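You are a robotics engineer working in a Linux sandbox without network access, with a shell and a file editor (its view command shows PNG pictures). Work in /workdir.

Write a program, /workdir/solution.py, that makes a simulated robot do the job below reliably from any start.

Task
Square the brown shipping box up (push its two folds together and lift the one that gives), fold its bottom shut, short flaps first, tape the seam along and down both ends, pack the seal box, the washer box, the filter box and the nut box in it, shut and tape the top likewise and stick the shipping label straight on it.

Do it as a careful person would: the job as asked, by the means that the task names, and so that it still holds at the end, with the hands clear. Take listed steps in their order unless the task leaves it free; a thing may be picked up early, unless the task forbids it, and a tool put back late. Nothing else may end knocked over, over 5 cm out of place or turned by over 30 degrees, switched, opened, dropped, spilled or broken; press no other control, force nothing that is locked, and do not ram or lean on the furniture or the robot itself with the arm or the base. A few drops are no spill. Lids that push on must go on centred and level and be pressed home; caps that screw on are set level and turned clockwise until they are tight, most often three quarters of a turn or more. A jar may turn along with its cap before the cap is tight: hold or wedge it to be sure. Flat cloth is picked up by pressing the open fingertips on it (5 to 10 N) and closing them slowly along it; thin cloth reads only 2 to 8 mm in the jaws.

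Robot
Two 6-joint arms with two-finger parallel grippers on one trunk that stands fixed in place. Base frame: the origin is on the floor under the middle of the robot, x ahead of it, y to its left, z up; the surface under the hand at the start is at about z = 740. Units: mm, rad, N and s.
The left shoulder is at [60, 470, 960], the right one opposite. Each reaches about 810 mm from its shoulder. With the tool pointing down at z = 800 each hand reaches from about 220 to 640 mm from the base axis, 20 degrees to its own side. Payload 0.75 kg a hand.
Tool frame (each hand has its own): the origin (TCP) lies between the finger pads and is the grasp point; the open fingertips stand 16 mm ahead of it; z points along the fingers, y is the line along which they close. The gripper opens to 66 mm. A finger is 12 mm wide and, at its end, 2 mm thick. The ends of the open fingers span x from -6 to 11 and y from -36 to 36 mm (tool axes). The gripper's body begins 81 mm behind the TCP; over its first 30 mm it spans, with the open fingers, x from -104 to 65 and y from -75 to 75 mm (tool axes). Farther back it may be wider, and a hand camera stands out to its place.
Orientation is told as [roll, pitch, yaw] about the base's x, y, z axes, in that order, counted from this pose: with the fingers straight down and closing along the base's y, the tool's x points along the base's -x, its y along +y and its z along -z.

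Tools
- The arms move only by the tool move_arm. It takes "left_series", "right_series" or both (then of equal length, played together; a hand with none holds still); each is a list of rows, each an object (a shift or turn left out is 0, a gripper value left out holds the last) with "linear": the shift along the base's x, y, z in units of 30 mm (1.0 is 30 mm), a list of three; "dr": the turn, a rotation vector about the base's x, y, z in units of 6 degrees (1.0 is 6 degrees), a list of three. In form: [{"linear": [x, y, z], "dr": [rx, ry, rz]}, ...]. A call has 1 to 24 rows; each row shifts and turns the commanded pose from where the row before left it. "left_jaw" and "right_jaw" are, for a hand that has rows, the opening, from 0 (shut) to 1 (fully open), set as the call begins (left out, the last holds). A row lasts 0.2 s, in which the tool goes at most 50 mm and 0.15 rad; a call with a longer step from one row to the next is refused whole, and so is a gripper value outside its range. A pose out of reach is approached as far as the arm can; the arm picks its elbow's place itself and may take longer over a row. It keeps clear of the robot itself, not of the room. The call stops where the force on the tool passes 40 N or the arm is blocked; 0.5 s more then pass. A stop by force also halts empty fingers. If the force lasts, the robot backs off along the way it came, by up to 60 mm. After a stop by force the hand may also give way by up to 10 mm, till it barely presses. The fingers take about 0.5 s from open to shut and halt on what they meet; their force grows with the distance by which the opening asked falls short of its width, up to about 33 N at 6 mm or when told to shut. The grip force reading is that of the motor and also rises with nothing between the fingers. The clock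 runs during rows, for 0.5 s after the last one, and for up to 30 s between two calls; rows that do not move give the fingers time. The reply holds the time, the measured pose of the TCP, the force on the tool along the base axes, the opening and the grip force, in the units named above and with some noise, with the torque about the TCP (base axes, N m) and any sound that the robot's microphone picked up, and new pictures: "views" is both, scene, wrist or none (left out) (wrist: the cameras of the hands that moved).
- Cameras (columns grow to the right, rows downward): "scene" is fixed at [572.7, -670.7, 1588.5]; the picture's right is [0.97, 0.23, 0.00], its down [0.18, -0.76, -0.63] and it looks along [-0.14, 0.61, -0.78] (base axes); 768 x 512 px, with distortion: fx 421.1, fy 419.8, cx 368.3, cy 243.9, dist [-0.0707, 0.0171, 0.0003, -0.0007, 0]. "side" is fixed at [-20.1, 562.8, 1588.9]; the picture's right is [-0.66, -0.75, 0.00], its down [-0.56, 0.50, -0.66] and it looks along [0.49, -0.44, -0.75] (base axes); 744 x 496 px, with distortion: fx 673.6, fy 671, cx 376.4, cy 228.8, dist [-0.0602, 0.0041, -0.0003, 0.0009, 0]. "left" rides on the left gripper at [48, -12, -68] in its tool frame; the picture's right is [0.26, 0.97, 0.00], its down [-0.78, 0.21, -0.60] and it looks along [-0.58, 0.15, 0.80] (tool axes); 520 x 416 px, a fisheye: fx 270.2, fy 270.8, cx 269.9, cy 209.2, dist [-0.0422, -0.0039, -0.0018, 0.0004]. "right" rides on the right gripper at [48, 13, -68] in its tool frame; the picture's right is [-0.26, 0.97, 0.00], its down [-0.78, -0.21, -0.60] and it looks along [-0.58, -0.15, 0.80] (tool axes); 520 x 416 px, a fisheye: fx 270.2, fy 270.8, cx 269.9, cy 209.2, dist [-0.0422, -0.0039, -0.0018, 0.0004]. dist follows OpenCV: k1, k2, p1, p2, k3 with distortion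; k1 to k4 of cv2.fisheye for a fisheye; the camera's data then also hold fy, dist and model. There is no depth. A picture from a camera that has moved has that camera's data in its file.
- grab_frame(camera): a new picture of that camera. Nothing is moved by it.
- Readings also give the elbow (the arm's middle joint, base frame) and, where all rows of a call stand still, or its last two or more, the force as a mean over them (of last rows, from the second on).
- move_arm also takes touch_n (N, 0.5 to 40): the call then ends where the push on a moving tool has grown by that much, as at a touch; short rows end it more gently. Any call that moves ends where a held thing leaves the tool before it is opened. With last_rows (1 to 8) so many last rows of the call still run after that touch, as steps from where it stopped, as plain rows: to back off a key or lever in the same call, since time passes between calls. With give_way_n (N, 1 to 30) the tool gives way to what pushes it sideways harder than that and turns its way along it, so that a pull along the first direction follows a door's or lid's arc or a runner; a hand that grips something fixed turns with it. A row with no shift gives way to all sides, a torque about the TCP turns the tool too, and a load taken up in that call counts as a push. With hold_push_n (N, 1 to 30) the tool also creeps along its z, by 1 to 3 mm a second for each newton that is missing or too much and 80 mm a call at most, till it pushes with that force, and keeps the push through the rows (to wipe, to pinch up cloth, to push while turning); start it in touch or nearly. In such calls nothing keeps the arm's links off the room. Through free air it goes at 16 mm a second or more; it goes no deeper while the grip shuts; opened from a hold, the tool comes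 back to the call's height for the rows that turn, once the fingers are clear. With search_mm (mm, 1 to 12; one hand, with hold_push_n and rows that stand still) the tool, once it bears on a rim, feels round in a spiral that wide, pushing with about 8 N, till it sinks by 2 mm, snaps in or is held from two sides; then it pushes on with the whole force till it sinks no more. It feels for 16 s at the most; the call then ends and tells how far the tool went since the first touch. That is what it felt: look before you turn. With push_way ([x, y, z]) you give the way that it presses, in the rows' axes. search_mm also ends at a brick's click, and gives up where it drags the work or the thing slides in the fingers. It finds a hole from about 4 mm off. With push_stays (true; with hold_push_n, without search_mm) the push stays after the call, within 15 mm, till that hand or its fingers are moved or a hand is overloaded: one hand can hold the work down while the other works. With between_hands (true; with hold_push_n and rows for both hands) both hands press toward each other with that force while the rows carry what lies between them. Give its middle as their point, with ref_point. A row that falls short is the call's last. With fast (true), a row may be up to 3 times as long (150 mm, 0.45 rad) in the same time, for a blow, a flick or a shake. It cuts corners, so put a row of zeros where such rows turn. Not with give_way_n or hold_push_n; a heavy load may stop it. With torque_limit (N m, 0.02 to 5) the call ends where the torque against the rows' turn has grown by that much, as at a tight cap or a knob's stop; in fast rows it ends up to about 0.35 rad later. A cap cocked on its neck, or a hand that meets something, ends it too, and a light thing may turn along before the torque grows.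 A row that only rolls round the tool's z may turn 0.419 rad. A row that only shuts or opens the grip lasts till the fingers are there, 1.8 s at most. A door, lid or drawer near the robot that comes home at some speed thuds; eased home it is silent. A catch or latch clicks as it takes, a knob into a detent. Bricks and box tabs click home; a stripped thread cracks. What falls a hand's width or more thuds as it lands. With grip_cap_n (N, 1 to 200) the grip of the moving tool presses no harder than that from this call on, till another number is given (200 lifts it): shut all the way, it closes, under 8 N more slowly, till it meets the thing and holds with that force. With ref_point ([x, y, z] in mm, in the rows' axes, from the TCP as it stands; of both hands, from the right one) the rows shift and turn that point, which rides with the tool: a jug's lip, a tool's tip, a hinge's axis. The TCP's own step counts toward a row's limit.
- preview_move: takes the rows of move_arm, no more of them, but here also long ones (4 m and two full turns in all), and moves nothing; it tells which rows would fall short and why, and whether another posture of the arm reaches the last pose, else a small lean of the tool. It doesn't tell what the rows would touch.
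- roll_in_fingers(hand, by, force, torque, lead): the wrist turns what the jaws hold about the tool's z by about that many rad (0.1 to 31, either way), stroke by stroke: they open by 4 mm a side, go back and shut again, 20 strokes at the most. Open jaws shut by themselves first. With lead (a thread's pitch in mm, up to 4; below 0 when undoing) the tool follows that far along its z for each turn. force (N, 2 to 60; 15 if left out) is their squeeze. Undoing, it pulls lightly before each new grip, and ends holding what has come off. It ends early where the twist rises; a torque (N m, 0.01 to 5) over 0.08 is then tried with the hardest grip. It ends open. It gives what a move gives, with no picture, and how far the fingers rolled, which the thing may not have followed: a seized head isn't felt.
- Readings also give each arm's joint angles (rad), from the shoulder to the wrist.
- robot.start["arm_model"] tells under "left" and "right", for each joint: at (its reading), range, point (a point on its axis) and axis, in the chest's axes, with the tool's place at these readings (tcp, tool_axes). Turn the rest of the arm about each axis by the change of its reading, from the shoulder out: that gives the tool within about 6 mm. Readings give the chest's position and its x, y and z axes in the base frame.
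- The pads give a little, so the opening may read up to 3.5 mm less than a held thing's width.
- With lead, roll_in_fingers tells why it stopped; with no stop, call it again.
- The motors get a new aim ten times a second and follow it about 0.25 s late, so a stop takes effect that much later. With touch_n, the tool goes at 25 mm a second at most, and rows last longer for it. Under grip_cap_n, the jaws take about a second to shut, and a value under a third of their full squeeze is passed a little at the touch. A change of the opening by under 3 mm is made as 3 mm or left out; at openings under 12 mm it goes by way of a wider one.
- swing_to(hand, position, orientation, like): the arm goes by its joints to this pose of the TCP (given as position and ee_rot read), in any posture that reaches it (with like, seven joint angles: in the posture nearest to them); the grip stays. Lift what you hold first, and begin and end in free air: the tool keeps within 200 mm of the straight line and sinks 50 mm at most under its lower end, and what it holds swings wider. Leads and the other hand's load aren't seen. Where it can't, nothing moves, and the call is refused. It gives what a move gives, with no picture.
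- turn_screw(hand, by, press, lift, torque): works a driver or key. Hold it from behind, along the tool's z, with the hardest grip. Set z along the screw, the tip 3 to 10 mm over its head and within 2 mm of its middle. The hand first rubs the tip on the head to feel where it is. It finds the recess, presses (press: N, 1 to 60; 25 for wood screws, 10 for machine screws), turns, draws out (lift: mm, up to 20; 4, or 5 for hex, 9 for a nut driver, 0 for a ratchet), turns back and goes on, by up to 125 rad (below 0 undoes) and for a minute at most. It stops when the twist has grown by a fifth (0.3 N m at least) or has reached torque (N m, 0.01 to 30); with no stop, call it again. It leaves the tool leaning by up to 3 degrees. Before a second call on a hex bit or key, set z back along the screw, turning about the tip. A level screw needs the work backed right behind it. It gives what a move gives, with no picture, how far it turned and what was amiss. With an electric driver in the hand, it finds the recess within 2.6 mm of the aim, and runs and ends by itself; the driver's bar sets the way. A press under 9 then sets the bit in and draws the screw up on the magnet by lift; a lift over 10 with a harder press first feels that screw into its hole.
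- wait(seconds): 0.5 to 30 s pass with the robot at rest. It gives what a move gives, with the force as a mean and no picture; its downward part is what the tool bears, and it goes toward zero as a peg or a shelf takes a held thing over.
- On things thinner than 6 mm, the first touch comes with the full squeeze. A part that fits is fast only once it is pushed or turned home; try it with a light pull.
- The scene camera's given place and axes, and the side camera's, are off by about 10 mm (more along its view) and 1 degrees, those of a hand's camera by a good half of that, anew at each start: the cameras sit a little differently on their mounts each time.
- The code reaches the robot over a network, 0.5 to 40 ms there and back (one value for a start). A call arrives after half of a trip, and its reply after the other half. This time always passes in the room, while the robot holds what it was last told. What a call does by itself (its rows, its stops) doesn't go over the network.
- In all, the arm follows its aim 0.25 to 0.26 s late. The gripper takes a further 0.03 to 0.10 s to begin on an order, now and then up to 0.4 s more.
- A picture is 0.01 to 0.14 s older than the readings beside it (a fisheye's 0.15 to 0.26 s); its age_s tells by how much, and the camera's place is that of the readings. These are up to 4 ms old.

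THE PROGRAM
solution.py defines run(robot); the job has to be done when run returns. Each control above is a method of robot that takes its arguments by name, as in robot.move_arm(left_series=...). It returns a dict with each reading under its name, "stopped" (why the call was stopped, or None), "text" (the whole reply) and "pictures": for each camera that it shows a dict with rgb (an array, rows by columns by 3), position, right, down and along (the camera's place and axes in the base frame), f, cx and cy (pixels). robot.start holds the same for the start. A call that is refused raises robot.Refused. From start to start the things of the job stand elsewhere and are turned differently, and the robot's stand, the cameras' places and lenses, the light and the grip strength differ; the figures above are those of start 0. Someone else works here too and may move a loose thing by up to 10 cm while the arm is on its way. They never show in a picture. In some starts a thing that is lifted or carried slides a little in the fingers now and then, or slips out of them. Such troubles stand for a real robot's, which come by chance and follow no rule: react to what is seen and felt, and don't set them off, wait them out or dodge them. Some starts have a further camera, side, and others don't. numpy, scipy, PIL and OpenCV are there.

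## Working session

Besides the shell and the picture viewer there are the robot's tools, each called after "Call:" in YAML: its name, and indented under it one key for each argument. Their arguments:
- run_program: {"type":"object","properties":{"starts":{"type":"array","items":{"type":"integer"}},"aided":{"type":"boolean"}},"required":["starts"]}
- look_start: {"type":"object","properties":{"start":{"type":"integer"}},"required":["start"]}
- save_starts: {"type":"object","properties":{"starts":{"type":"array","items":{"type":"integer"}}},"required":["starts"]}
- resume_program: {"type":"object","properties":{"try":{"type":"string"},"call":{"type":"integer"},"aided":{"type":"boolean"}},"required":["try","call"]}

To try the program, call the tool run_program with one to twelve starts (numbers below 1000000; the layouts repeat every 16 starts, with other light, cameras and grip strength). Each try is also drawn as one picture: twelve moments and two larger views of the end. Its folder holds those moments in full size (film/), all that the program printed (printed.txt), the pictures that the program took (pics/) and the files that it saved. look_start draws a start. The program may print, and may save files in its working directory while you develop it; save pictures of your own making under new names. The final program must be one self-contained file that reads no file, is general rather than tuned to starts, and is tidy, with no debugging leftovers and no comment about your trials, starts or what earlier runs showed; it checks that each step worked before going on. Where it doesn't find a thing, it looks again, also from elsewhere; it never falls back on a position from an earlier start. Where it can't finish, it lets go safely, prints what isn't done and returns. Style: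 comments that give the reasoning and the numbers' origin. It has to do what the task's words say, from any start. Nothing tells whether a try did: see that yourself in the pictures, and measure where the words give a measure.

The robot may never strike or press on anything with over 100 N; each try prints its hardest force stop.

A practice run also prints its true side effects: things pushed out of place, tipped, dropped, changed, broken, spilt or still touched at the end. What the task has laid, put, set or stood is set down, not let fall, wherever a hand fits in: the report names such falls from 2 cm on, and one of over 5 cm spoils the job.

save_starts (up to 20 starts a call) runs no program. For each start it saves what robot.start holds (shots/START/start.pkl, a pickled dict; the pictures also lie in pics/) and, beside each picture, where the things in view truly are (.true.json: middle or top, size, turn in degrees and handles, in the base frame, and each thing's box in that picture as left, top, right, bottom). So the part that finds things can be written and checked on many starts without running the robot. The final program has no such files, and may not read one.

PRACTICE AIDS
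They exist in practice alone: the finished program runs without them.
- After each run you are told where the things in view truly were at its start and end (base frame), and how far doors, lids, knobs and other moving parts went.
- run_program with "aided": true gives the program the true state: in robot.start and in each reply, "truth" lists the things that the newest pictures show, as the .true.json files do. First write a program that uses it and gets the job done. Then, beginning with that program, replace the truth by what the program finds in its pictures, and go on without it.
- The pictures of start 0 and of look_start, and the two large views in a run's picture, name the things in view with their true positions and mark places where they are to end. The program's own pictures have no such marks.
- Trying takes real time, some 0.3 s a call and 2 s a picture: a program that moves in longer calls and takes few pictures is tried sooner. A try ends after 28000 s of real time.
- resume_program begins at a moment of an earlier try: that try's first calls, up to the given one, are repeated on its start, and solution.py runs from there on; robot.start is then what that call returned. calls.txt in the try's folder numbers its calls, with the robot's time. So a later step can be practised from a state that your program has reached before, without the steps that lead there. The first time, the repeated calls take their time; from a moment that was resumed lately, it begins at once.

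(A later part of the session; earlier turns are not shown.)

```bash
cd /workdir && cat src/shapes.py src/motion.py src/boxwork.py
```

```text
from vision import *

TABLE = 740.0
# The box: half sizes inside and over the walls, flap length and board thickness (mm).
INNER_L, INNER_W, HALF_L, HALF_W, HALF_H, FLAP, BOARD = 110.0, 75.0, 113.5, 78.5, 52.75, 76.0, 3.5
# Half lengths of walls and flaps, and half heights to the creases: the two ends first, then the two sides.
WALL_HALF, FLAP_HALF, CREASE = vec(75, 75, 110, 110), vec(72.35, 72.35, 107.35, 107.35), vec(47, 47, 51, 51)


def turns(axis, degrees):
    return Rotation.from_rotvec(np.radians(degrees)[:, None] * axis).as_matrix()


def box_slabs(corner, up, down):
    """Walls and flaps (left, right, near, far) about the box's middle, for corner angles and flap angles."""
    n = len(corner)
    c, s, o = np.cos(np.radians(corner)), np.sin(np.radians(corner)), np.zeros(n)
    across, end, x, y = np.column_stack([-c, s, o]), np.column_stack([s, c, o]), np.tile(X, (n, 1)), np.tile(Y, (n, 1))
    out, along = np.stack([-end, end, -y, y], 1), np.stack([across, across, x, x], 1)
    middle = np.stack([-INNER_L * x, INNER_L * x, -INNER_W * across, INNER_W * across], 1) + BOARD / 2 * out
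    p, R = [middle], [np.stack([along, out, np.broadcast_to(Z, out.shape)], -1)]
    for way, angles in ((Z, up), (-Z, down)):
        c, s = np.cos(np.radians(angles))[..., None], np.sin(np.radians(angles))[..., None]
        p.append(middle + CREASE[:, None] * way + FLAP / 2 * (c * way - s * out))
        R.append(np.stack([along, c * out + s * way, c * way - s * out], -1))
    flaps = [(h, BOARD / 2, FLAP / 2) for h in FLAP_HALF]
    return Slabs(np.hstack(p), np.concatenate(R, 1), [(h, BOARD / 2, k) for h, k in zip(WALL_HALF, CREASE)] + 2 * flaps)


LYING = np.column_stack([Y, Z, X])


def lying_box(v):
    """Values: x, y and z of the table under the middle of the wall that lies on it, yaw, corner angle."""
    n = len(v)
    body = box_slabs(v[:, 4], np.zeros((n, 4)), np.zeros((n, 4)))
    body.p = body.p - body.p[:, 2:3] + BOARD / 2 * Y
    return body.moved(v[:, :3], turns(Z, v[:, 3]) @ LYING)


def placed(body, pose, v):
    """The first six values shift and turn a body along and about the axes of `pose` (mm, degrees)."""
    return body.moved(pose @ v[:, :3], pose.R @ from_rotvec(np.radians(v[:, 3:6])))


def adjusted(pose, v):
    return pose @ Pose(v[:3], from_rotvec(np.radians(v[3:6])))


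def standing_box(top, under):
    """Values: shift and turn of the top, corner angle, the four upper flaps' angles."""
    def shape(v):
        body = box_slabs(v[:, 6], v[:, 7:], np.full((len(v), 4), under))
        body.p = body.p - HALF_H * Z
        return placed(body, top, v)
    return shape


def rigid(parts, pose):
    """A thing made of (middle, turn about z, half sizes) cuboids."""
    middles, yaws, halves = (np.array(column, float) for column in zip(*parts))
    return lambda v: placed(Slabs(middles[None], turns(Z, yaws)[None], halves), pose, v)


# The gun's axes: origin in the roller's middle, x away from the handle, y towards the roll, z along the axles.
# The handle is one cuboid; eight more, turned against each other, make up the round roll.
GUN = [((-228, 33.5, 0), 0, (60, 10.5, 16.5))] + [((-104.5, 60, 0), 22.5 * k, (53, 10.5, 24)) for k in range(8)]
TAPE_RUN = ((-33, 34, 0), -62, (38, 0.5, 24))


def finger_edges(width):
    """The open fingers' outline as their own camera sees it: the end, the pad's far edge and the back's near edge."""
    lines = []
    for s in (-1, 1):
        y = s * width / 2
        lines += [((-0.6, y, 16), (6.8, y, 16), Z), ((-2.3, y + s * 0.2, 14), (-17.3, y + s * 4.0, -29), -X),
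                  ((8.2, y + s * 3.0, 14), (15.1, y + s * 16.5, -19), s * Y)]
    edges = strokes(lines, 1.5)
    return lambda v: Wire(np.zeros((len(v), 3)), np.tile(np.eye(3), (len(v), 1, 1)), *edges)
from contextlib import suppress
from shapes import *

HANDS = ('left', 'right')
# How far each joint trails its command through friction (rad).
PLAY = vec(0.004, 0.010, 0.010, 0.003, 0.004, 0.003)
# The joints' stiffness (N m/rad), from how far each gives under a known load.
STIFFNESS = vec(80, 175, 220, 35, 150, 10)
TIP = vec(2, 0, 16)
# Where each hand's camera is meant to sit, from the robot's description.
MOUNT = {hand: Pose([47.6, -12.5 * s, -68.5], Rotation.from_matrix(np.column_stack(
    [[0.255 * s, 0.967, 0], [-0.776, 0.205 * s, -0.596], [-0.577, 0.151 * s, 0.803]])).as_matrix())
    for hand, s in SIDE.items()}


def capped(v, limit):
    return v * min(1.0, limit / (np.linalg.norm(v) + 1e-9))


def tip_pose(point, R, local=(3, 0, 16)):
    return Pose(np.asarray(point, float) - R @ vec(*local), R)


def nudged(hand, pose, q, change):
    """The pose after a small change of the joint angles q."""
    shift = jacobian(hand, q) @ change
    return Pose(pose.p + 1000 * shift[:3], from_rotvec(shift[3:]) @ pose.R)


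class Snag(Exception):
    """A move that was stopped by a force or a lost grip, or that did not have its effect."""


class Rig:
    def __init__(self, robot):
        self.robot = robot
        self.reply = robot.start
        self.offsets = {h: np.zeros(6) for h in HANDS}
        self.mount = dict(MOUNT)
        self.slack = (10.0, 3.0)
        self.cast = {h: np.zeros(2) for h in HANDS}
        self.aim = {h: self.pose(h) for h in HANDS}
        self.lead = {h: np.zeros(6) for h in HANDS}
        self.views = []

    def pose(self, hand):
        R = Rotation.from_euler('xyz', self.reply[hand + '_ee_rot']).as_matrix() @ TOOL_DOWN
        return nudged(hand, Pose(self.reply[hand + '_position'], R), self.joints(hand), self.offsets[hand])

    def force(self, hand):
        return vec(*self.reply[hand + '_force'])

    def width(self, hand):
        return self.reply[hand + '_gripper_width']

    def joints(self, hand):
        return np.delete(self.reply[hand + '_joint angles'], 2)

    def solve(self, hand, pose):
        return joints_for(hand, pose, np.sign(self.joints(hand)[4]))[0]

    def loaded(self, hand, pose, *loads):
        """What to command for the soft arm to stand at `pose` while it exerts (force, point of the tool) pairs."""
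        q = self.solve(hand, pose)
        at, axes, points = forward(hand, q)
        torque = sum(np.cross(axes, at @ point - points) @ force / 1000 for force, point in loads)
        bent = forward(hand, q + torque / STIFFNESS)[0]
        return Pose(pose.p + bent.p - at.p, bent.R)

    def anchor(self, *hands):
        for hand in hands:
            self.aim[hand] = self.pose(hand)

    def _rows(self, hand, path):
        def command(pose, q, lead):
            return nudged(hand, pose, q, PLAY * lead - self.offsets[hand])

        q, lead = self.solve(hand, self.aim[hand]), self.lead[hand]
        at, rows = command(self.aim[hand], q, lead), []
        for pose in path:
            q_next = self.solve(hand, pose)
            lead, q = np.clip(lead + wrap(q_next - q) / 0.003, -1, 1), q_next
            to = command(pose, q, lead)
            step, spin = to.p - at.p, rotvec(to.R @ at.R.T)
            step *= min(1, 49.5 / (np.linalg.norm(step) + 1e-9))
            spin *= min(1, 0.149 / (np.linalg.norm(spin) + 1e-9))
            rows.append({'linear': (step / 30).tolist(), 'dr': (np.degrees(spin) / 6).tolist()})
            at = Pose(at.p + step, from_rotvec(spin) @ at.R)
        self.aim[hand], self.lead[hand] = path[-1], lead
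        return rows

    def play(self, paths, jaws=None, **options):
        """Runs lists of poses, one a row, in calls of 24 rows at most."""
        count = max(len(p) for p in paths.values())
        paths = {h: list(p) + [p[-1]] * (count - len(p)) for h, p in paths.items()}
        for first in range(0, count, 24):
            args = dict(options)
            for hand, path in paths.items():
                args[hand + '_series'] = self._rows(hand, path[first:first + 24])
                if jaws and hand in jaws:
                    args[hand + '_jaw'] = float(np.clip(jaws[hand] / 66, 0, 1))
            self.reply = self.robot.move_arm(**args)
            if self.reply['stopped']:
                self.lead.update({h: np.zeros(6) for h in paths})
                self.anchor(*paths)
                raise Snag(self.reply['stopped'])
            short = [h for h in paths if any(key.startswith(h + ' hand') and 'reach' in key for key in self.reply)]
            self.anchor(*short)

    def move(self, left=None, right=None, step=30.0, jaws=None, rest=0, **options):
        """Straight moves through the given poses (one or a list a hand), both hands in step."""
        ways = {h: ([w] if isinstance(w, Pose) else list(w)) for h, w in zip(HANDS, (left, right)) if w is not None}
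        for h in (jaws or {}):
            ways.setdefault(h, [self.aim[h]])
        paths = {h: [] for h in ways}
        at = {h: self.aim[h] for h in ways}
        for k in range(max(len(w) for w in ways.values())):
            to = {h: w[min(k, len(w) - 1)] for h, w in ways.items()}
            n = max(max(np.linalg.norm(to[h].p - at[h].p) / step,
                        np.linalg.norm(rotvec(to[h].R @ at[h].R.T)) / min(0.12, step / 150)) for h in ways)
            n = max(1, int(np.ceil(n - 1e-6)))
            for h in ways:
                paths[h] += [at[h].towards(to[h], (i + 1) / n) for i in range(n)]
            at = to
        for h in ways:
            paths[h] += [at[h]] * rest
        self.play(paths, jaws, **options)

    def travel(self, left=None, right=None, jaws=None, **options):
        """A move through free air with the joints turning evenly, which keeps the wrists from stretching straight."""
        ways = {h: ([w] if isinstance(w, Pose) else list(w)) for h, w in zip(HANDS, (left, right)) if w is not None}
        paths = {}
        for hand, way in ways.items():
            q = [self.solve(hand, pose) for pose in [self.aim[hand]] + way]
            path = []
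            for a, b in zip(q, q[1:]):
                fine = [forward(hand, a + (b - a) * s)[0] for s in np.linspace(0, 1, 9)]
                need = max(max(np.linalg.norm(v.p - u.p) / 42, np.linalg.norm(rotvec(v.R @ u.R.T)) / 0.13)
                           for u, v in zip(fine, fine[1:]))
                n = max(1, int(np.ceil(max(8 * need, np.abs(b - a).max() / 0.2))))
                path += [forward(hand, a + (b - a) * (i + 1) / n)[0] for i in range(n)]
            paths[hand] = path
        self.play(paths, jaws, **options)

    def rise(self, height, *hands):
        """Straight up, for those of the hands whose fingertips are lower."""
        low = {h: self.aim[h].shifted((height - self.aim[h].p[2]) * Z) for h in hands if self.aim[h].p[2] < height - 5}
        if low:
            with suppress(Snag):
                self.move(**low)

    def reach(self, left=None, right=None, within=2.5, **options):
        """A move through free air, made good from the readings until the hands stand where they should."""
        goals = {h: (w if isinstance(w, Pose) else w[-1]) for h, w in zip(HANDS, (left, right)) if w is not None}
        self.move(left, right, **options)
        for _ in range(3):
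            self.anchor(*goals)
            off = {h: g for h, g in goals.items() if np.linalg.norm(self.pose(h).p - g.p) > within
                   or np.linalg.norm(rotvec(self.pose(h).R @ g.R.T)) > within / 100}
            if not off:
                break
            self.move(**off, step=10)
        self.anchor(*goals)

    def wait(self, seconds):
        self.reply = self.robot.wait(seconds=seconds)

    def look(self, *hands):
        """Pictures from the hands' cameras, once the arms have come to rest."""
        self.wait(0.5)
        views = [View(self.robot.grab_frame(camera=h)['pictures'][h], self.slack, self.cast[h]) for h in hands]
        for hand, view in zip(hands, views):
            view.pose = self.pose(hand) @ self.mount[hand]
        self.views = views
        return views

    def compliance(self, hand, pose, point=TIP):
        """How far (mm) a point of the tool gives for each newton on it."""
        at, axes, points = forward(hand, self.solve(hand, pose))
        J = np.cross(axes, at @ point - points).T
        return J @ (J / STIFFNESS).T / 1000

    def push(self, paths, forces, limit=18.0, gain=0.6, step=8.0, every=2):
        """Leads the fingertips along paths against a load. The expected forces are fed forward, and what the
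        tips still lag behind is turned into more force, up to `limit` newtons."""
        trim = {h: np.zeros(3) for h in paths}
        count = len(next(iter(paths.values())))
        for first in range(0, count, every):
            ways = {}
            for h in paths:
                ways[h] = []
                for pose, force in list(zip(paths[h], forces[h]))[first:first + every]:
                    ways[h].append(self.loaded(h, pose, (capped(force + trim[h], limit), TIP)))
            self.move(**ways, step=step)
            for h in paths:
                k = min(first + every, count) - 1
                lag = paths[h][k] @ TIP - self.pose(h) @ TIP
                # Joint friction takes up about 3 mm, which is no sign of a missing force.
                more = np.linalg.solve(self.compliance(h, paths[h][k]) + np.eye(3), lag)
                trim[h] = capped(forces[h][k] + trim[h] + gain * more, limit) - forces[h][k]
from motion import *


class Trouble(Exception):
    """A step that cannot be finished."""


def hand_axes(azimuth, dip, roll=0.0):
    return tool_axes(heading(azimuth, dip), heading(azimuth + 90)) @ turn(Z, roll)


def azimuth_of(direction):
    return np.degrees(np.arctan2(direction[1], direction[0]))


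def level(point, yaw):
    return Pose(point, turn(Z, yaw))


def touching(point, normal, R, width=0.0):
    """Tool pose whose fingertips, `width` apart, just touch the plane through `point` with this outward normal."""
    reach = 6 * abs(R[:, 0] @ normal) + (2 + width / 2) * abs(R[:, 1] @ normal)
    return tip_pose(point + normal * reach, R, (2, 0, 16))


def apart(a, b):
    """Distance (mm) and angle (degrees) between two poses."""
    return np.linalg.norm(a.p - b.p), np.degrees(np.linalg.norm(rotvec(a.R @ b.R.T)))


def park(rig, *hands):
    """Out of the other hand's way, higher than anything on the table."""
    for _ in range(3):
        with suppress(Snag):
            return rig.travel(**{h: Pose([320, 400 * SIDE[h], 1100], hand_axes(-20 * SIDE[h], 75)) for h in hands})


def withdraw(rig, height):
    """After a snag: lets go of any flap, and takes both hands straight up."""
    rig.anchor(*HANDS)
    for _ in range(3):
        with suppress(Snag):
            rig.move(jaws={h: max(rig.width(h), 20) for h in HANDS}, rest=2, grip_cap_n=200)
            rig.move(**{h: rig.aim[h] @ Pose(-15 * Z) for h in HANDS}, step=10)
            rig.rise(height, *HANDS)
            return
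```

```bash
cd /workdir && cat src/seeing.py src/squaring.py
```

```text
from scipy.optimize import least_squares
from boxwork import *


def within_reach(hand, pose, spare=20.0):
    short = max(0, spare - joints_for(hand, pose)[1])
    return pose.shifted(short * unit(SHOULDER[hand] - pose @ vec(0, 0, -HAND)))


def vantage(hand, target, distance, azimuth, dip, roll=0.0):
    """The hand placed so that its camera has the target in the upper half of the picture, clear of the fingers."""
    R = hand_axes(azimuth, dip, roll)
    ray = R @ MOUNT[hand].R @ unit([0, -0.22, 1])
    return within_reach(hand, Pose(np.asarray(target, float) - distance * ray - R @ MOUNT[hand].p, R))


OPEN = {'left': 66, 'right': 66}
# Azimuth, dip and roll of the looks at the flat box that tell most about the joints' zero points.
CALIBRATION_LOOKS = {'left': ((-60, 55, -90), (-80, 55, 0), (-100, 65, 0), (-20, 55, 90)),
                     'right': ((20, 55, -90), (100, 65, 0), (80, 55, 45), (80, 55, 135))}
FLAT = 2.0
# Logarithms of red and of blue over green of brown board; what a camera shows beyond that is its colour cast.
CARDBOARD = vec(0.2, -0.36)


def lying_frame(values):
    return Pose(values[:3], turn(Z, values[3]))


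def flat_middle(values):
    return lying_frame(values) @ vec(0, -INNER_W, 8)


def sight(rig, hands, target, examine, what, distance=370, dip=72):
    """Looks at the target from up to four places, until `examine` finds the thing in the pictures."""
    for swing, farther, steeper in ((18, 0, 0), (-8, 70, 8), (30, -20, -8), (5, 140, 14)):
        with suppress(Snag):
            rig.travel(**{h: vantage(h, target, distance + farther, azimuth_of(target - SHOULDER[h]) - SIDE[h] * swing,
                                     dip + steeper) for h in hands}, jaws={h: 66 for h in hands})
        views = rig.look(*hands)
        fit = examine(views)
        rig.seen(what, views, fit)
        if fit.quality > 0.7:
            return fit
    raise Trouble(what + ' was not found')


def find_flat_box(rig):
    def examine(views):
        paints = [view.cardboard() for view in views]
        start = likeliest(views, paints, lying_box, vec(450, 75, TABLE, 0, FLAT), vec(180, 260, 0, 45, 0))
        return Fit(views, paints, lying_box, start, [50, 50, 0, 20, 0], reaches=(30, 20, 12, 6, 4, 3))

    return sight(rig, HANDS, vec(440, 0, TABLE), examine, 'the flat box', 420).x


def fit_lying_box(views, guess):
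    guesses = [np.r_[guess[:4], corner] for corner in (guess[4], 88, 48, FLAT, 68, 25, 130, 110)]
    return locate(views, [view.cardboard() for view in views], lying_box, guesses, [30, 30, 0, 10, 15], [130, 130, 0, 35, 0])


def see_lying_box(rig, guess, hands=HANDS):
    return sight(rig, hands, flat_middle(guess), lambda views: fit_lying_box(views, guess), 'the lying box', 400).x


def find_table_edge(rig):
    """The x at which the table's green begins in front of the robot, with the hands over the table."""
    x, y = np.meshgrid(np.arange(120, 420, 3.0), np.arange(-220, 220, 10.0))
    points = np.stack([x, y, np.full_like(x, TABLE)], -1)
    green = np.max([sample(view.table(), view.project(points)) for view in rig.look(*HANDS)], 0)
    begins = cv2.blur(green, (5, 1)) > 0.6
    if begins.any(1).sum() < 8:
        raise Trouble('the table was not found')
    return np.percentile(x[0, begins.argmax(1)][begins.any(1)], 30)


GUN_MIDDLE = vec(-140, 50, 0)


def fit_gun(views, guess):
    """The gun lying on its mat: the fit, and the pose of its roller."""
    for view in views:
        # The mat is as dark as the fingers, but here they hide little.
        view.known = np.ones_like(view.known)
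    middle, parts = guess @ Pose(GUN_MIDDLE), [(p - GUN_MIDDLE, yaw, half) for p, yaw, half in GUN]
    fit = locate(views, [view.warm() for view in views], rigid(parts, middle), [np.zeros(6)], [30, 30, 1, 0, 0, 10],
                 [170, 200, 0, 0, 0, 50], enough=0.75)
    return fit, adjusted(middle, fit.x) @ Pose(-GUN_MIDDLE)


def see_gun(rig, guess, distance):
    fit = sight(rig, ['right'], guess @ GUN_MIDDLE, lambda views: fit_gun(views, guess)[0], 'the tape gun', distance, 78)
    return adjusted(guess @ Pose(GUN_MIDDLE), fit.x) @ Pose(-GUN_MIDDLE)


def calibrate(rig, flat):
    """The joints' zero points are off by a degree or two and the cameras by millimetres. The fingertips show how each
    camera sits, and the flat box, seen from eight sides, shows the joints' errors. Returns the box, or None if the
    looks disagree because it was moved meanwhile."""
    looks, pictures, tints = [], {h: [] for h in HANDS}, {h: [] for h in HANDS}
    for k in range(4):
        rig.travel(**{h: vantage(h, flat_middle(flat), 330, *CALIBRATION_LOOKS[h][k]) for h in HANDS}, jaws=OPEN)
        for hand, view in zip(HANDS, rig.look(*HANDS)):
            view.slack *= 3
            fit = Fit([view], [view.cardboard()], lying_box, flat, np.zeros(5), reaches=(30, 20, 12, 6, 4, 3))
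            pictures[hand].append(view)
            if fit.quality > 0.7:
                looks.append((hand, rig.pose(hand), rig.joints(hand), fit.poses[0], np.linalg.cholesky(fit.information).T))
                uv = view.project(flat_middle(flat) + 60 * CORNERS[None] * [1, 2, 0], fit.poses[0])
                tints[hand].append([np.median(sample(tint, uv)) for tint in (view.red, view.blue)])
    if min(sum(look[0] == h for look in looks) for h in HANDS) < 3:
        return None
    mounts = {}
    for hand, views in pictures.items():
        # In the mean of the pictures the fingers stay dark and everything behind them is grey.
        view = views[0].showing(np.mean([v.rgb for v in views], 0), (6.0, 0.6))
        view.pose = MOUNT[hand]
        fit = Fit([view], [ramp(view.light, 85, 55)], finger_edges(66), [0], [0], reaches=(30, 20, 12, 6, 3))
        mounts[hand] = fit.poses[0], np.linalg.cholesky(fit.information).T
    size = np.r_[np.tile(np.r_[np.radians([0.6, 0.4, 0.5, 1.5, 1.5, 2.5]), 5, 5, 5, np.radians([0.6] * 3)], 2), 30, 30, 5]

    def unpack(u):
        p = u * size
        return {'left': p[:12], 'right': p[12:24]}, flat + [p[24], p[25], 0, p[26], 0]

    def misfit(u):
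        arms, box = unpack(u)
        back, rows = lying_frame(flat) @ lying_frame(box).inv(), []
        for hand, pose, q, seen, weight in looks:
            eye = back @ nudged(hand, pose, q, arms[hand][:6]) @ corrected(mounts[hand][0], arms[hand][6:])
            rows.append(weight @ np.r_[eye.p - seen.p, rotvec(eye.R @ seen.R.T)])
        return np.concatenate(rows + [mounts[h][1] @ arms[h][6:] for h in HANDS] + [u])

    result = least_squares(misfit, np.zeros(27), loss='soft_l1', f_scale=2)
    arms, box = unpack(result.x)
    rig.note('calibration n %d chi %.2f' % (len(looks), np.sqrt(np.mean(result.fun ** 2))), *[np.degrees(arms[h][:6]) for h in HANDS])
    if np.sqrt(np.mean(result.fun ** 2)) > 2:
        return None
    for hand in HANDS:
        rig.offsets[hand] = rig.offsets[hand] + arms[hand][:6]
        rig.mount[hand] = corrected(mounts[hand][0], arms[hand][6:])
        rig.cast[hand] = np.median(tints[hand], 0) - CARDBOARD
    rig.slack = (1.5, 0.3)
    rig.anchor(*HANDS)
    return box


class Box:
    """The standing box: pose of its top's middle (x towards the right arm's end), corner angle, and the angles by
    which the flaps above (left, right, near, far) and below are folded inward."""

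    def __init__(self, top, corner, flaps, under):
        self.top, self.corner, self.flaps, self.under = top, corner, np.array(flaps, float), under
        self.left, self.right, self.near, self.far = self.flaps


def fit_box(views, box, states):
    paints, shape = [view.cardboard() for view in views], standing_box(box.top, box.under)
    guesses = [np.r_[np.zeros(6), box.corner, flaps] for flaps in states + (box.flaps,)]
    return locate(views, paints, shape, guesses, [20, 20, 1.5, 1, 1, 8, 4] + [25] * 4, [120, 120, 0, 0, 0, 35, 0] + [0] * 4)


def see_box(job, *states, hands=HANDS):
    """Measures the standing box. Its flaps stand as they did before, or about as in one of the states."""
    rig, box = job.rig, job.box
    rig.rise(box.top.p[2] + 115, *hands)
    x = sight(rig, hands, box.top.p, lambda views: fit_box(views, box, states), 'the box').x
    top = adjusted(box.top, x)
    job.box = Box(level(top.p, azimuth_of(top.R[:, 0])), x[6], x[7:], box.under)
    rig.note('   top', job.box.top.p, azimuth_of(top.R[:, 0]))
    return job.box
from seeing import *

SPOT_YAW = -32.0


def survey(job):
    rig = job.rig
    for _ in range(3):
        job.lying = calibrate(rig, find_flat_box(rig))
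        if job.lying is not None:
            break
    else:
        raise Trouble('the cameras could not be calibrated')
    edge = find_table_edge(rig)
    job.gun = see_gun(rig, Pose([590, -380, TABLE + 35]), 400)
    job.spot = vec(np.clip(edge + 130, 380, 415), max(-45, job.gun.p[1] + 256))


def slide_flat(rig, flat, goal):
    """Both hands press their open fingertips on the flat box, which grips them better than the table, and move it."""
    def press(frame, height):
        return {h: frame @ tip_pose(vec(-30, y, height), hand_axes(-SIDE[h] * 48, 77), TIP)
                for h, y in (('left', 50), ('right', -190))}

    start, end = lying_frame(flat), lying_frame(goal)
    rig.travel(**press(start, 80))
    rig.reach(**press(start, 30))
    drag = 4 * capped(end.p - start.p, 10) / 10
    for frame, force in ((start, -5 * Z), (end, drag - 5 * Z)):
        rig.move(**{h: rig.loaded(h, p, (force, TIP)) for h, p in press(frame, 12).items()}, step=8)
    rig.move(**press(end, 25), step=8)
    rig.anchor(*HANDS)
    rig.rise(TABLE + 120, *HANDS)


def place_flat(job):
    """Moves the flat box to where both fingertips find table beside it and the right hand clears the gun."""
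    for _ in range(4):
        flat = job.lying = see_lying_box(job.rig, job.lying)
        goal = flat.copy()
        goal[0] = np.clip(flat[0], 472, 478)
        goal[1] = max(min(flat[1], 110), job.gun.p[1] + np.interp(job.gun.p[0], [560, 600], [452, 432]))
        goal[3] = np.clip(flat[3], -3, 2)
        job.rig.note('flat', flat, goal)
        if np.abs(goal - flat)[:2].max() < 8 and abs(goal[3] - flat[3]) < 3:
            return
        slide_flat(job.rig, flat, goal)
    job.lying = see_lying_box(job.rig, job.lying)


def spatula(point, azimuth, dip, width):
    """The hand with one finger above the other and the lower fingertip at `point`."""
    R = tool_axes(heading(azimuth, dip), heading(azimuth, dip - 90))
    return tip_pose(point, R, (3, -max(2, width / 2 + 1), 16))


def clamp_pose(frame, x, z):
    return frame @ spatula(vec(x, -20, z), -4, 45, 0)


def wedge_pose(frame, y, z):
    return frame @ spatula(vec(-75, y, z), 95, 63, 66)


def lifting_pose(frame, angle, shut):
    """The right fingertip on the end wall, which turns up about the fold between the two lower panels."""
    a = np.radians(angle)
    radius = 125 if shut else np.interp(angle, [0, 30, 80], [145, 144, 138])
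    point = vec(np.interp(angle, [10, 60], [-75, -40]), -INNER_L - radius * np.cos(a) - 3 * np.sin(a),
                2 + radius * np.sin(a) - 3 * min(0, np.cos(a)))
    return frame @ spatula(point, np.interp(angle, [60, 130], [95, 82]), np.interp(angle, [10, 50], [63, 47]), 0 if shut else 66)


def close_look(job, hand):
    """The lying box as this hand's own camera sees it from where it is, which takes the arm's last errors out."""
    views = job.rig.look(hand)
    fit = Fit(views, [views[0].cardboard()], lying_box, job.lying, [10, 10, 4, 3, 0], reaches=(30, 20, 12, 6, 4, 3))
    job.rig.seen('the lying box ' + hand, views, fit)
    if fit.quality < 0.45:
        raise Snag('the box is not where it was')
    return lying_frame(fit.x)


def press_down(rig, hand, pose, force):
    """Presses the fingertip on what lies at `pose`; returns how much higher it has come to rest."""
    rig.move(**{hand: rig.loaded(hand, pose, (-force * Z, TIP)).shifted(-3 * Z)}, step=4)
    return rig.pose(hand).p[2] - pose.p[2]


def clamp_flap(job):
    """The lower long flap stands out 4 mm from under the short flap above it. The left fingertip comes in at the
    height of the gap between the two until it nudges the box, and presses on that ledge. Returns the height of the
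    hand with the tip on the bare table."""
    rig = job.rig
    for height in (5.5, 7.0, 4.5):
        rig.reach(left=clamp_pose(lying_frame(job.lying), -146, 30))
        frame = close_look(job, 'left')
        rig.reach(left=clamp_pose(frame, -140, 10), step=10)
        frame = frame.shifted(press_down(rig, 'left', clamp_pose(frame, -140, 0), 4) * Z)
        rig.move(left=clamp_pose(frame, -140, 12), step=6)
        for x in (-134, -128, -122):
            rig.reach(left=clamp_pose(frame, x, height), within=1.0, step=4)
        # Pressed harder, the thin fingertip digs into the board's edge and stays caught in it.
        rest = press_down(rig, 'left', clamp_pose(frame, -119.5, 0), 2.5)
        rig.note('  rest', frame.inv() @ (rig.pose('left') @ vec(3, -2, 16)))
        if 1.8 < rest < 6.5:
            return clamp_pose(frame, 0, 0).p[2]
        release_flap(rig, frame)
    raise Snag('the fingertip missed the flap')


def release_flap(rig, frame):
    rig.move(left=rig.pose('left').shifted(3 * Z), step=5)
    rig.move(left=rig.aim['left'].shifted(frame.R @ vec(-25, 0, 20)), step=10)
    rig.anchor('left')


def swing_wall(rig, frame, start, end, shut):
    angles = np.linspace(start, end, int(abs(end - start) / 8) + 2)[1:]
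    rig.move(right=[lifting_pose(frame, a, shut) for a in angles], step=12)


def lift_fold(job, floor):
    """The right finger's pad presses against the right fold, which lies 5 mm over the table, and carries it up."""
    rig = job.rig
    rig.reach(right=wedge_pose(lying_frame(job.lying), -285, 30))
    frame = close_look(job, 'right')
    rig.reach(right=wedge_pose(frame, -278, 10), step=10)
    frame = frame.shifted(press_down(rig, 'right', wedge_pose(frame, -278, 0), 6) * Z)
    rig.move(right=wedge_pose(frame, -278, 8), step=6)
    for y in (-268, -257):
        rig.reach(right=wedge_pose(frame, y, 2.5), within=1.5, step=5)
    rig.note('  in', frame.inv() @ (rig.pose('right') @ vec(3, -34, 16)))
    for start, end in ((0, 20), (20, 40), (40, 65), (65, 100)):
        swing_wall(rig, frame, start, end, False)
        if rig.pose('left').p[2] < floor + 1.2:
            break
    else:
        rig.wait(10)
    rig.note('lifted %d left %.1f' % (end, rig.pose('left').p[2] - floor))
    back = end - 15 if end == 100 else 5
    swing_wall(rig, frame, end, back, False)
    rig.move(right=rig.aim['right'].shifted(frame.R @ vec(0, -110 if end == 100 else -30, 30)), step=12)


def overfold(job, depth):
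    """The creases spring back by about 45 degrees, so the shut fingertips lay the wall over by that much too far."""
    rig, frame, corner = job.rig, lying_frame(job.lying), job.lying[4]
    start = lifting_pose(frame, corner - 14, True)
    rig.travel(right=start.shifted(frame.R @ vec(0, -40, 60)), jaws={'right': 0})
    rig.reach(right=[start.shifted(frame.R @ vec(0, -25, 0)), start])
    swing_wall(rig, frame, corner - 14, depth, True)
    rig.note('deep')
    rig.wait(20)
    swing_wall(rig, frame, depth, 60, True)


def see_corner(job, hands):
    job.rig.rise(TABLE + 220, *hands)
    job.lying = see_lying_box(job.rig, job.lying, hands)
    return job.lying[4]


def open_up(job):
    rig, depth = job.rig, 135
    if job.lying[4] > 90:
        return rig.wait(20)
    if job.lying[4] < 25:
        place_flat(job)
    frame = lying_frame(job.lying)
    rig.travel(left=clamp_pose(frame, -160, 130), right=wedge_pose(frame, -285, 170), jaws={'left': 0, 'right': 66})
    floor = clamp_flap(job)
    if job.lying[4] < 25:
        lift_fold(job, floor)
    for _ in range(3):
        if rig.pose('left').p[2] < floor + 1.2 or not 25 < see_corner(job, ['right']) < 86:
            break
        depth = 135 if job.lying[4] < 65 else min(150, depth + 91 - job.lying[4])
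        overfold(job, depth)
    release_flap(rig, frame)


def square_box(job):
    for _ in range(5):
        try:
            open_up(job)
        except Snag:
            withdraw(job.rig, TABLE + 220)
        if 83 < see_corner(job, HANDS) < 103:
            return
    raise Trouble('the box could not be squared up')


def lying_pose(values):
    """The lying box's middle and axes: x along it, y up, z away from the robot."""
    corner = np.radians(values[4])
    return lying_frame(values) @ Pose([0, -INNER_W * np.cos(corner), BOARD + INNER_W * np.sin(corner)], LYING)


def tip_up(job):
    """The left hand takes the upper long flap at the near end and stands the box on its far end, bottom up."""
    rig = job.rig
    box = lying_pose(job.lying)
    grip = Pose([25 - INNER_W * np.cos(np.radians(job.lying[4])), 76.75, -102], tool_axes(turn(Y, -25) @ Z, Y))
    way, swing = [], SPOT_YAW + 90 - job.lying[3]
    for s in np.linspace(0, 1, 10):
        R = turn(Z, s * swing) @ box.R @ turn(X, 90 * s)
        xy = box.p[:2] + (job.spot - box.p[:2]) * min(1, 1.5 * s)
        way.append(Pose([*xy, TABLE + 12 + 127 * abs(R[2, 2]) + HALF_W * abs(R[2, 1])], R) @ grip)
    park(rig, 'right')
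    rig.travel(left=(box @ grip @ Pose(-70 * Z)).shifted(90 * Z), jaws={'left': 66})
    rig.reach(left=box @ grip @ Pose(-60 * Z))
    rig.reach(left=box @ grip, step=15)
    rig.move(jaws={'left': 0}, rest=4)
    rig.note('pinched', rig.width('left'))
    if rig.width('left') < 1:
        raise Snag('the flap is not between the fingers')
    rig.move(left=way[0], step=10)
    rig.move(left=way[1:], step=20)
    rig.move(left=way[-1].shifted(-12 * Z), step=8, rest=2)
    rig.note('down')
    rig.move(jaws={'left': 50}, rest=3)
    rig.move(left=rig.aim['left'] @ Pose(-70 * Z), step=20)


def stand_up(job):
    """A box that has slid out of the fingers on the way has either come to stand or fallen back."""
    rig = job.rig
    job.box = Box(level([*job.spot, TABLE + 127 + HALF_H], SPOT_YAW), 180 - job.lying[4], np.zeros(4), 0)
    for _ in range(4):
        try:
            tip_up(job)
        except Snag:
            withdraw(rig, job.box.top.p[2] + 115)
        with suppress(Trouble):
            return see_box(job)
        see_corner(job, HANDS)
    raise Trouble('the box could not be stood up')
```

```bash
cd /workdir && cat src/turning.py src/goods.py src/packing.py src/main.py; cat dev2.py
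```

```text
from taping import *

PACKING_SPOT = vec(385, 25)
# By the panels' areas the centre of weight lies 11 mm from the middle, towards the open end. Held there, the box turns
# with the fingertips; a centimetre off, its weight would swing it round.
PIVOT = 12.0


def pivot_pose(hand, share, gap=0.0):
    """Shut fingertips on a long wall, rolled by a share of half a turn (axes of the box's middle). The hands lean
    just enough to keep the grippers above the table and the small boxes; leaning more, the tips lose their hold."""
    if hand == 'left':
        R = hand_axes(-84, 26 + 2 * share, 130 + 187 * share)
    else:
        R = hand_axes(102, 12 + 2.5 * share, 252 - 185 * share)
    return tip_pose(vec(0, SIDE[hand] * (HALF_W + 1 + gap), -PIVOT), R, TIP)


def roll_over(job):
    """Both hands pinch the box between their fingertips, lift it and roll it end over end."""
    rig, start = job.rig, job.box.top.shifted(-HALF_H * Z)
    end = level([*PACKING_SPOT, TABLE + HALF_H + 2 * PIVOT - 1], SPOT_YAW)
    trim = {h: np.zeros(3) for h in HANDS}

    def on_the_way(share):
        # The corners sweep 165 mm round the pivot, and stay clear of the table and the instruction board.
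        frame = Pose(start.towards(end, share).p, start.towards(end, min(1, 4 * share)).R)
        frame.p[2] = start.p[2] + np.interp(share, [0, 0.2, 0.7, 1], [35, 65, 60, 0])
        return frame.shifted(-25 * np.sin(np.pi * share) * X), share

    def carry(frames, step):
        frame, share = frames[-1]
        across = frame.R[:, 1]
        rig.move(**{h: [rig.loaded(h, f @ pivot_pose(h, s), (-SIDE[h] * 11 * across, TIP)).shifted(trim[h]) for f, s in frames]
                    for h in HANDS}, step=step)
        lag = {h: frame @ pivot_pose(h, share) @ TIP - rig.pose(h) @ TIP for h in HANDS}
        rig.note('s %.2f' % share, frame.R.T @ lag['left'], frame.R.T @ lag['right'], rig.rolled(frame))
        if (lag['left'] - lag['right']) @ across > 25:
            raise Snag('the box is not between the fingertips')
        for h in HANDS:
            trim[h] += 0.6 * (lag[h] + across * ((sum(lag.values()) / 2 - lag[h]) @ across))

    rig.travel(left=(start @ pivot_pose('left', 0, 50)).shifted(120 * Z),
               right=(start @ pivot_pose('right', 0, 60)).shifted(170 * Z), jaws={h: 0 for h in HANDS})
    rig.move(**{h: (start @ pivot_pose(h, 0, 30)).shifted(10 * Z) for h in HANDS})
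    rig.reach(**{h: start @ pivot_pose(h, 0, 6) for h in HANDS}, within=2)
    carry([(start, 0)], 6)
    for first, last in ((0, 0), (0, 0.25), (0.25, 0.5), (0.5, 0.75), (0.75, 1)):
        carry([on_the_way(s) for s in np.linspace(first, last, 5)[1:]], 12)
    carry([(end, 1)], 6)
    rig.move(**{h: (end @ pivot_pose(h, 1, 20)).shifted(10 * Z) for h in HANDS}, step=6)
    rig.move(**{h: (end @ pivot_pose(h, 1, 50)).shifted(70 * Z) for h in HANDS})


def turn_over(job):
    """Either way up the box has the same outline; the tape tells which side is on top."""
    rig, taped_top, corner = job.rig, job.box.top.p[2], job.box.corner
    for _ in range(3):
        place = level([*PACKING_SPOT, 0], SPOT_YAW)
        try:
            roll_over(job)
        except Snag:
            withdraw(rig, taped_top + 60)
            place = job.box.top
        job.box = Box(Pose([*place.p[:2], TABLE + 2 * HALF_H], place.R), 180 - corner, np.zeros(4), 90)
        top = see_box(job).top
        top = Pose([*top.p[:2], taped_top], top.R)
        if taped(rig.views, top, SEAM).mean() < 0.5:
            return
        job.box = Box(top, corner, SHUT, 0)
    raise Trouble('the box could not be turned over')


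def inner_pose(hand, angle):
    """Shut fingertips on the inner face of the long flap on that hand's side."""
    out = SIDE[hand] * Y
    up, normal = flap_axes(out, angle)
    R = hand_axes(-3, 58) if hand == 'left' else hand_axes(92, 62)
    return touching(hinge_of(out) + 58 * up - BOARD / 2 * normal, -normal, R)


def splay_flaps(job):
    """Both long flaps are pushed outward at once, so the box stays where it is. From 80 degrees they return to 45."""
    rig, top, rests = job.rig, job.box.top, {'left': job.box.far, 'right': job.box.near}
    start = {h: top @ inner_pose(h, min(rests[h], 0) + 12) for h in HANDS}
    rig.travel(**{h: above(top, p).shifted(SIDE[h] * 20 * top.R[:, 1]) for h, p in start.items()}, jaws={h: 0 for h in HANDS})
    rig.reach(**{h: p.shifted(40 * Z) for h, p in start.items()})
    rig.reach(**start, step=10)
    rig.move(**{h: [rig.loaded(h, top @ inner_pose(h, a), (top.R @ flap_axes(SIDE[h] * Y, a)[1]
                                                         * crease_force(5 - a, -rests[h], 8), TIP))
                    for a in np.linspace(min(rests[h], 0) + 5, -80, 12)] for h in HANDS}, step=8)
    rig.note('splayed')
    rig.wait(2)
    rig.move(**{h: [top @ inner_pose(h, a) for a in (-70, -50, -30)] + [(top @ inner_pose(h, -10)).shifted(60 * Z)]
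                for h in HANDS}, step=12)


def open_wide(job):
    """The gripper only gets down into the box with the long flaps spread."""
    for _ in range(4):
        if max(job.box.near, job.box.far) < -32:
            return
        try:
            splay_flaps(job)
        except Snag:
            withdraw(job.rig, job.box.top.p[2] + 115)
        see_box(job, [0, 0, -45, -45])
    raise Trouble('the long flaps could not be spread')
from turning import *

# Length, width and height (mm) of the small boxes, and the hue of the coloured half of their faces.
ITEMS = {'seal': (75, 56, 36), 'washer': (80, 50, 40), 'filter': (70, 45, 34), 'nut': (80, 52, 38)}
HUES = {'seal': vec(0.75, -0.9), 'washer': vec(-0.8, 0.7), 'filter': vec(-0.75, -0.45), 'nut': vec(1.2, -0.15)}
ORDER_BOARD = TABLE + 6
LABEL_HALF, FEEDER = vec(57, 38, 0.2), TABLE + 81


class Sighting:
    """A thing with a level, oblong top, as one picture shows it: the middle of the top, with x along it."""

    def __init__(self, view, paint, half, score, pose, rise):
        body = rigid([((0, 0, -half[2]), 0, half)], pose)
        fit = Fit([view], [paint], body, np.zeros(6), [8, 8, rise, 0, 0, 8], reaches=(10, 6, 4, 3), spacing=4)
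        self.pose, self.half = adjusted(pose, fit.x), half
        self.score, self.fit, self.found, self.x = score, fit, fit.found, np.r_[self.pose.p, azimuth_of(self.pose.R[:, 0])]
        # Print and lettering leave about half of the match, and shaded sides a part of the outline.
        self.quality = min(score / 0.3, fit.quality / 0.5, 1)


def fit_item(view, name, centre, reach, size):
    """The item's top is half coloured, with white letters, and half white."""
    own, white, half = view.coloured(HUES[name]), view.white(), vec(*size) / 2
    filled = cv2.morphologyEx(own, cv2.MORPH_CLOSE, np.ones((7, 7)))
    patches = [(filled, lambda u, v: inside(u, v) & (v > 0)), (white, lambda u, v: inside(u, v) & (v < 0)),
               (1 - white, lambda u, v: border(u, v) & (v < 0))]
    score, pose = best_match(view, centre, reach, half[:2], patches, range(0, 360, 10))
    return Sighting(view, np.maximum(own, white), half, score, pose, 3)


def fit_label(view, centre, reach, yaws):
    white = view.white()
    score, pose = best_match(view, centre, reach, LABEL_HALF[:2], [(white, inside), (1 - white, border)], yaws)
    return Sighting(view, white, LABEL_HALF, score, pose, 1)
from goods import *

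FLOOR = -98.5
# Places in the box: x, y, height of the underside over the floor, azimuth and lean. They leave the ends free, where
# the short flaps have to dip in, and the nut box lies across two others.
SLOTS = {'seal': (23, -32, 0, -90, -6), 'washer': (0, 41, 0, 0, 15), 'filter': (-34, -32, 3, -90, 6), 'nut': (0, -28, 36, -90, 0)}
# The hand in the axes of an item, whose origin is the middle of its top.
ITEM_GRIP = tip_pose(vec(0, 0, -13), hand_axes(0, 76), TIP)


def slot_pose(name):
    x, y, lift, azimuth, lean = SLOTS[name]
    _, width, height = ITEMS[name]
    flat = level([x, y, FLOOR + lift + height + 2], azimuth)
    lean *= np.sign(flat.R[:, 0] @ (X + Y))
    return flat @ Pose().turned(turn(X, lean), vec(0, -np.sign(lean) * width / 2, -height))


def pick_pose(item):
    """Of the two ways round and a few leans, the grip that is most upright and well within reach."""
    def cost(pose, lean):
        q, spare = joints_for('left', pose.shifted(60 * Z))
        return abs(lean) + 2 * max(0, 15 - spare) + 3 * abs(q[5])

    options = [(item @ Pose(R=turn(Z, way) @ turn(X, lean)) @ ITEM_GRIP, lean)
               for way in (0, 180) for lean in (0, 5, -5, 10, -10, 15, -15)]
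    return min(options, key=lambda option: cost(*option))[0]


def over_flaps(pose):
    return within_reach('left', Pose([*pose.p[:2], TABLE + 235], pose.R), 5)


def find_item(rig, name):
    centre = vec(490, 380, ORDER_BOARD + ITEMS[name][2])
    return sight(rig, ['left'], centre, lambda views: fit_item(views[0], name, centre, 300, ITEMS[name]),
                 'the %s box' % name, 380, 86).pose


def pick_item(rig, name):
    item = find_item(rig, name)
    rig.travel(left=over_flaps(pick_pose(item)))
    for _ in range(3):
        rig.reach(left=pick_pose(item).shifted(60 * Z))
        seen = fit_item(rig.look('left')[0], name, item.p, 110, ITEMS[name])
        rig.seen('the %s box' % name, None, seen)
        if seen.quality < 0.7:
            break
        moved, item = np.linalg.norm(seen.pose.p - item.p), seen.pose
        if moved < 15:
            grip = pick_pose(item)
            rig.reach(left=grip.shifted(25 * Z), within=1.5)
            rig.reach(left=grip, step=8)
            rig.move(jaws={'left': 0}, rest=4, grip_cap_n=14)
            rig.move(left=grip.shifted(50 * Z), step=15)
            rig.note('holds', rig.width('left'))
            if abs(rig.width('left') - ITEMS[name][1]) < 7:
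                return
            break
    raise Snag('the %s box is not in the fingers' % name)


def place_item(rig, top, name):
    slot = top @ slot_pose(name) @ ITEM_GRIP
    rig.travel(left=[over_flaps(rig.aim['left']), over_flaps(slot)])
    rig.reach(left=slot.shifted(55 * Z), step=20)
    rig.reach(left=slot, step=8, within=2)
    rig.note('in')
    rig.move(jaws={'left': rig.width('left') + 8}, rest=3)
    rig.move(left=[slot @ Pose(-25 * Z), over_flaps(slot @ Pose(-25 * Z))], step=25, grip_cap_n=200)


def in_box(views, top, name):
    """The area (mm2) of the item's colour that shows through the box's opening, at the height of the item's top."""
    x, y = np.meshgrid(np.arange(-105, 106, 2.0), np.arange(-70, 71, 2.0))
    points = np.stack([x, y, np.full_like(x, slot_pose(name).p[2])], -1)
    areas = []
    for view in views:
        eye = top.inv() @ view.pose.p
        rim = points + (eye - points) * points[..., 2:] / (points[..., 2:] - eye[2])
        through = inside(rim[..., 0] / INNER_L, rim[..., 1] / INNER_W)
        areas.append(4 * (sample(view.coloured(HUES[name]), view.project(top @ points)) * through).sum())
    return max(areas)


def pack_item(job, name):
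    rig = job.rig
    for _ in range(4):
        try:
            pick_item(rig, name)
            place_item(rig, job.box.top, name)
        except Snag:
            withdraw(rig, TABLE + 235)
        top = see_box(job).top
        rig.travel(left=vantage('left', top @ slot_pose(name).p, 300, -40, 92))
        area = in_box(rig.look(*HANDS), top, name)
        rig.note('area', area)
        rig.packed(top)
        if area > 400:
            return
    raise Trouble('the %s box could not be packed' % name)


def pack(job):
    for name in ITEMS:
        pack_item(job, name)
from labelling import *


class Job:
    """What is known of the things on the table."""

    def __init__(self, rig):
        self.rig = rig
        self.lying = self.box = self.spot = None
        # Where the gun was seen last, and, while it is in use, where it belongs.
        self.gun = self.home = None


STEPS = (('find the box and the tape gun', survey), ('square the box up', square_box), ('stand it bottom up', stand_up),
         ('fold the bottom shut', fold_flaps), ('tape the bottom', tape_seam), ('turn the box over', turn_over),
         ('spread the top flaps', open_wide), ('pack the four small boxes', pack), ('fold the top shut', fold_flaps),
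         ('tape the top', tape_seam), ('stick the label on', stick_label))


def clear_hands(job):
    with suppress(Snag, Trouble, job.rig.robot.Refused):
        if job.home:
            stow_gun(job)
    with suppress(Snag, job.rig.robot.Refused):
        withdraw(job.rig, TABLE + 300)
        park(job.rig, *HANDS)


def run(robot):
    job = Job(Rig(robot))
    for k, (_, step) in enumerate(STEPS):
        try:
            step(job)
        except (Snag, Trouble, robot.Refused) as why:
            print('Stopped: %s. Not done: %s.' % (why, '; '.join(words for words, _ in STEPS[k:])))
            break
    clear_hands(job)
from dev import *
from seeing import *
import json,time,traceback
def truth_of(rig): return getattr(rig,'truth',{})
class Spy:
    """passes calls on, keeps the newest truth and counts"""
    def __init__(self,robot): self._r=robot; self.start=robot.start; self.Refused=robot.Refused; self.n=0; self.T={}; self.last=robot.start
    def __getattr__(self,name):
        f=getattr(self._r,name)
        def call(**k):
            r=f(**k); self.n+=1
            if r.get('truth'): self.T.update(things(r)); self.now=things(r)
            if 'left_position' in r: self.last=r
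            for l in r.get('text','').split('\n'):
                if l.startswith('heard') and not set(l[7:].split(', '))<={'rip','snap'} or 'slip' in l or 'left the' in l or 'leaves' in l: P('   HEARD',l[:120])
            return r
        return call
class LRig(Rig):
    nlook=0
    def play(self,paths,jaws=None,**o):
        fr=[f for f in traceback.extract_stack() if '/src/' in f.filename and 'motion' not in f.filename or f.filename.endswith('built.py') and f.name not in dir(Rig)]
        at=(fr[-1].name,fr[-1].lineno) if fr else ''
        try: Rig.play(self,paths,jaws,**o)
        except Snag as e:
            P('   STOP',at,str(e)[:70],{h:f0(np.degrees(self.joints(h))) for h in paths}); raise
        short=[k[:40]+':'+str(v)[:60] for k,v in self.reply.items() if ' hand' in k]
        if short: P('   SHORT',at,short)
    def gunlog(self,T,G):
        import exp3
        K=exp3.gun_pose(self); I=self.robot.T; side='bottom' if T.p[2]>880 else 'top'
        if K is None or 'front %s flap'%side not in I or 'back %s flap'%side not in I: return
        a,b=vec(*I['front %s flap'%side]['centre']),vec(*I['back %s flap'%side]['centre']); yaw=azimuth_of(b-a); yaw=(yaw+32+45)%90-45-32
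        B=level([*(a+b)[:2]/2,919.75 if side=='bottom' else 845.5],yaw); g=K.inv()@self.pose('right')
        self.track=getattr(self,'track',[])+['%s%s'%(f0(B.inv()@K.p),'S' if 'snap' in self.reply['text'] else '')]
        if len(self.track)>=22: P('   track',''.join(self.track),'dl %.0f w%.1f'%(np.degrees(np.arctan2(-g.R[2,2],g.R[0,2])),self.width('right'))); self.track=[]
    def rolled(self,F):
        I=things(self.reply); b=I.get('brown shipping box')
        k=[k for k in ('front top flap','back top flap') if k in I]
        if not b or not k: return '?'
        w=I.get('back wall') if k[0][0]=='b' else b
        if not w: return '?'
        d=F.R.T@(vec(*I[k[0]]['centre'])-w['centre']); c=F.inv()@vec(*b['centre'])
        if os.environ.get('FILM'): self.robot.grab_frame(camera='scene')
        return 'roll %.0f ctr %s F %s %s'%(np.degrees(np.arctan2(d[0],-d[2])),f0(c),f0(F.R.T@self.force('left')),f0(F.R.T@self.force('right')))
    def packed(self,T):
        I=self.robot.T; b=I['inside']; B=level([*b['top'][:2],T.p[2]],b['yaw']); B=B if B.R[0,0]*T.R[0,0]+B.R[1,0]*T.R[1,0]>0 else B@Pose(R=turn(Z,180))
        P('   in box',' '.join('%s %s y%.0f t%d'%(k[:3],f0(B.inv()@vec(*t['centre'])),(t['yaw']-azimuth_of(B.R[:,0])+45)%180-45,t['tilt']) for k,t in I.items() if k in('seal box','washer box','filter box','nut box','shipping label') and np.linalg.norm(vec(*t['centre'])-T.p)<150))
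    def griplog(self,G):
        import exp3; self.track=[]
        P('   seen grip',f1(G.p),'delta %.1f'%np.degrees(np.arctan2(-G.R[2,2],G.R[0,2])),'twist %.1f'%np.degrees(np.arcsin(G.R[1,2]))); exp3.true_grip(self)
    def look(self,*hands):
        views=Rig.look(self,*hands); os.makedirs('looks',exist_ok=True); LRig.nlook+=1
        pickle.dump(dict(hands=hands,truth=dict(self.robot.T),t=self.reply['t'],tool={h:(self.pose(h).p,self.pose(h).R) for h in HANDS},
            views=[(dict({k:v for k,v in w.pic.items() if k!='rgb'},png=cv2.imencode('.png',w.rgb)[1]),w.pose.p,w.pose.R,self.slack,self.cast[h]) for h,w in zip(hands,views)]),open('looks/%03d.pk'%LRig.nlook,'wb'))
        return views
    def seen(self,what,views,fit):
        P('  see#%d'%LRig.nlook,what,'q%.2f n%d'%(fit.quality,fit.found),f0(fit.x),'|',tstr(self.robot.now if hasattr(self.robot,'now') else {},what))
    def note(self,tag,*more):
        if more: return P(tag,*[f1(m) if isinstance(m,np.ndarray) and m.ndim==1 else ('%.1f'%m if isinstance(m,float) else m) for m in more])
        P(tag,' '.join('%s e%s F%s'%(h[0],f0(self.pose(h).p-self.aim[h].p),f0(self.force(h))) for h in HANDS),tstr(things(self.reply),'box'))
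def tstr(T,what):
    if 'box' in what and not any(n in what for n in ('seal','washer','filter','nut')):
        b=T.get('brown shipping box',{}); w=T.get('left wall',{}).get('now') or (180-T['back wall']['now'] if 'back wall' in T else -1)
        return '%s y%s t%s c%.0f '%(f0(b.get('centre',[])),b.get('yaw'),b.get('tilt'),w)+' '.join('%s=%.0f'%(k[0]+k.split()[1][0],T[k]['now']) for k in sorted(T,key=lambda k:(k.split()+[''])[1]+k) if k.endswith('flap') and abs(T[k]['now'])>1.5)
    for k,t in T.items():
        if 'centre' in t and k.split()[-2:]==what.split()[-2:] or ('label' in what and 'label' in k): return '%s y%s t%s'%(f0(t['centre']),t['yaw'],t['tilt'])
    return ''
def load_look(run,n):
    import glob
    d=pickle.load(open(glob.glob('/workdir/runs/%s/looks/%03d.pk'%(run if '_' in run else run+'*',n))[0],'rb')); views=[]
    for pic,p,R,slack,cast in d['views']:
        w=View(dict(pic,rgb=cv2.imdecode(pic['png'],1)),slack,cast); w.pose=Pose(p,R); views.append(w)
    return views,d
NAMES='survey square_box stand_up fold1 tape1 turn_over open_wide pack fold2 tape2 stick_label'.split()
def drive(robot,resume=None,until=None,steps=None):
    """resume: (run folder, step name)"""
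    import main
    spy=Spy(robot); job=main.Job(LRig(spy)); steps=steps or list(zip(NAMES,[s for _,s in main.STEPS])); names=[n for n,_ in steps]
    first=0
    if resume:
        S=pickle.load(open('/workdir/runs/%s/ck_%s.pk'%resume,'rb')); job.__dict__.update(S['job']); job.rig.__dict__.update(S['rig']); first=names.index(resume[1]) if resume[1] in names else 0
    try:
        for name,s in steps[first:]+[('end',main.clear_hands)]:
            job.rig.wait(0.5)
            pickle.dump(dict(t=job.rig.reply['t'],job={k:v for k,v in job.__dict__.items() if k!='rig'},rig={k:v for k,v in job.rig.__dict__.items() if k not in('robot','reply','views')}),open('ck_%s.pk'%name,'wb'))
            P('=== %s t%.0f n%d'%(name,job.rig.reply['t'],spy.n))
            if name==until: break
            s(job)
    except Trouble as e: P('TROUBLE',e)
    except Exception: P(traceback.format_exc()[-900:])
```

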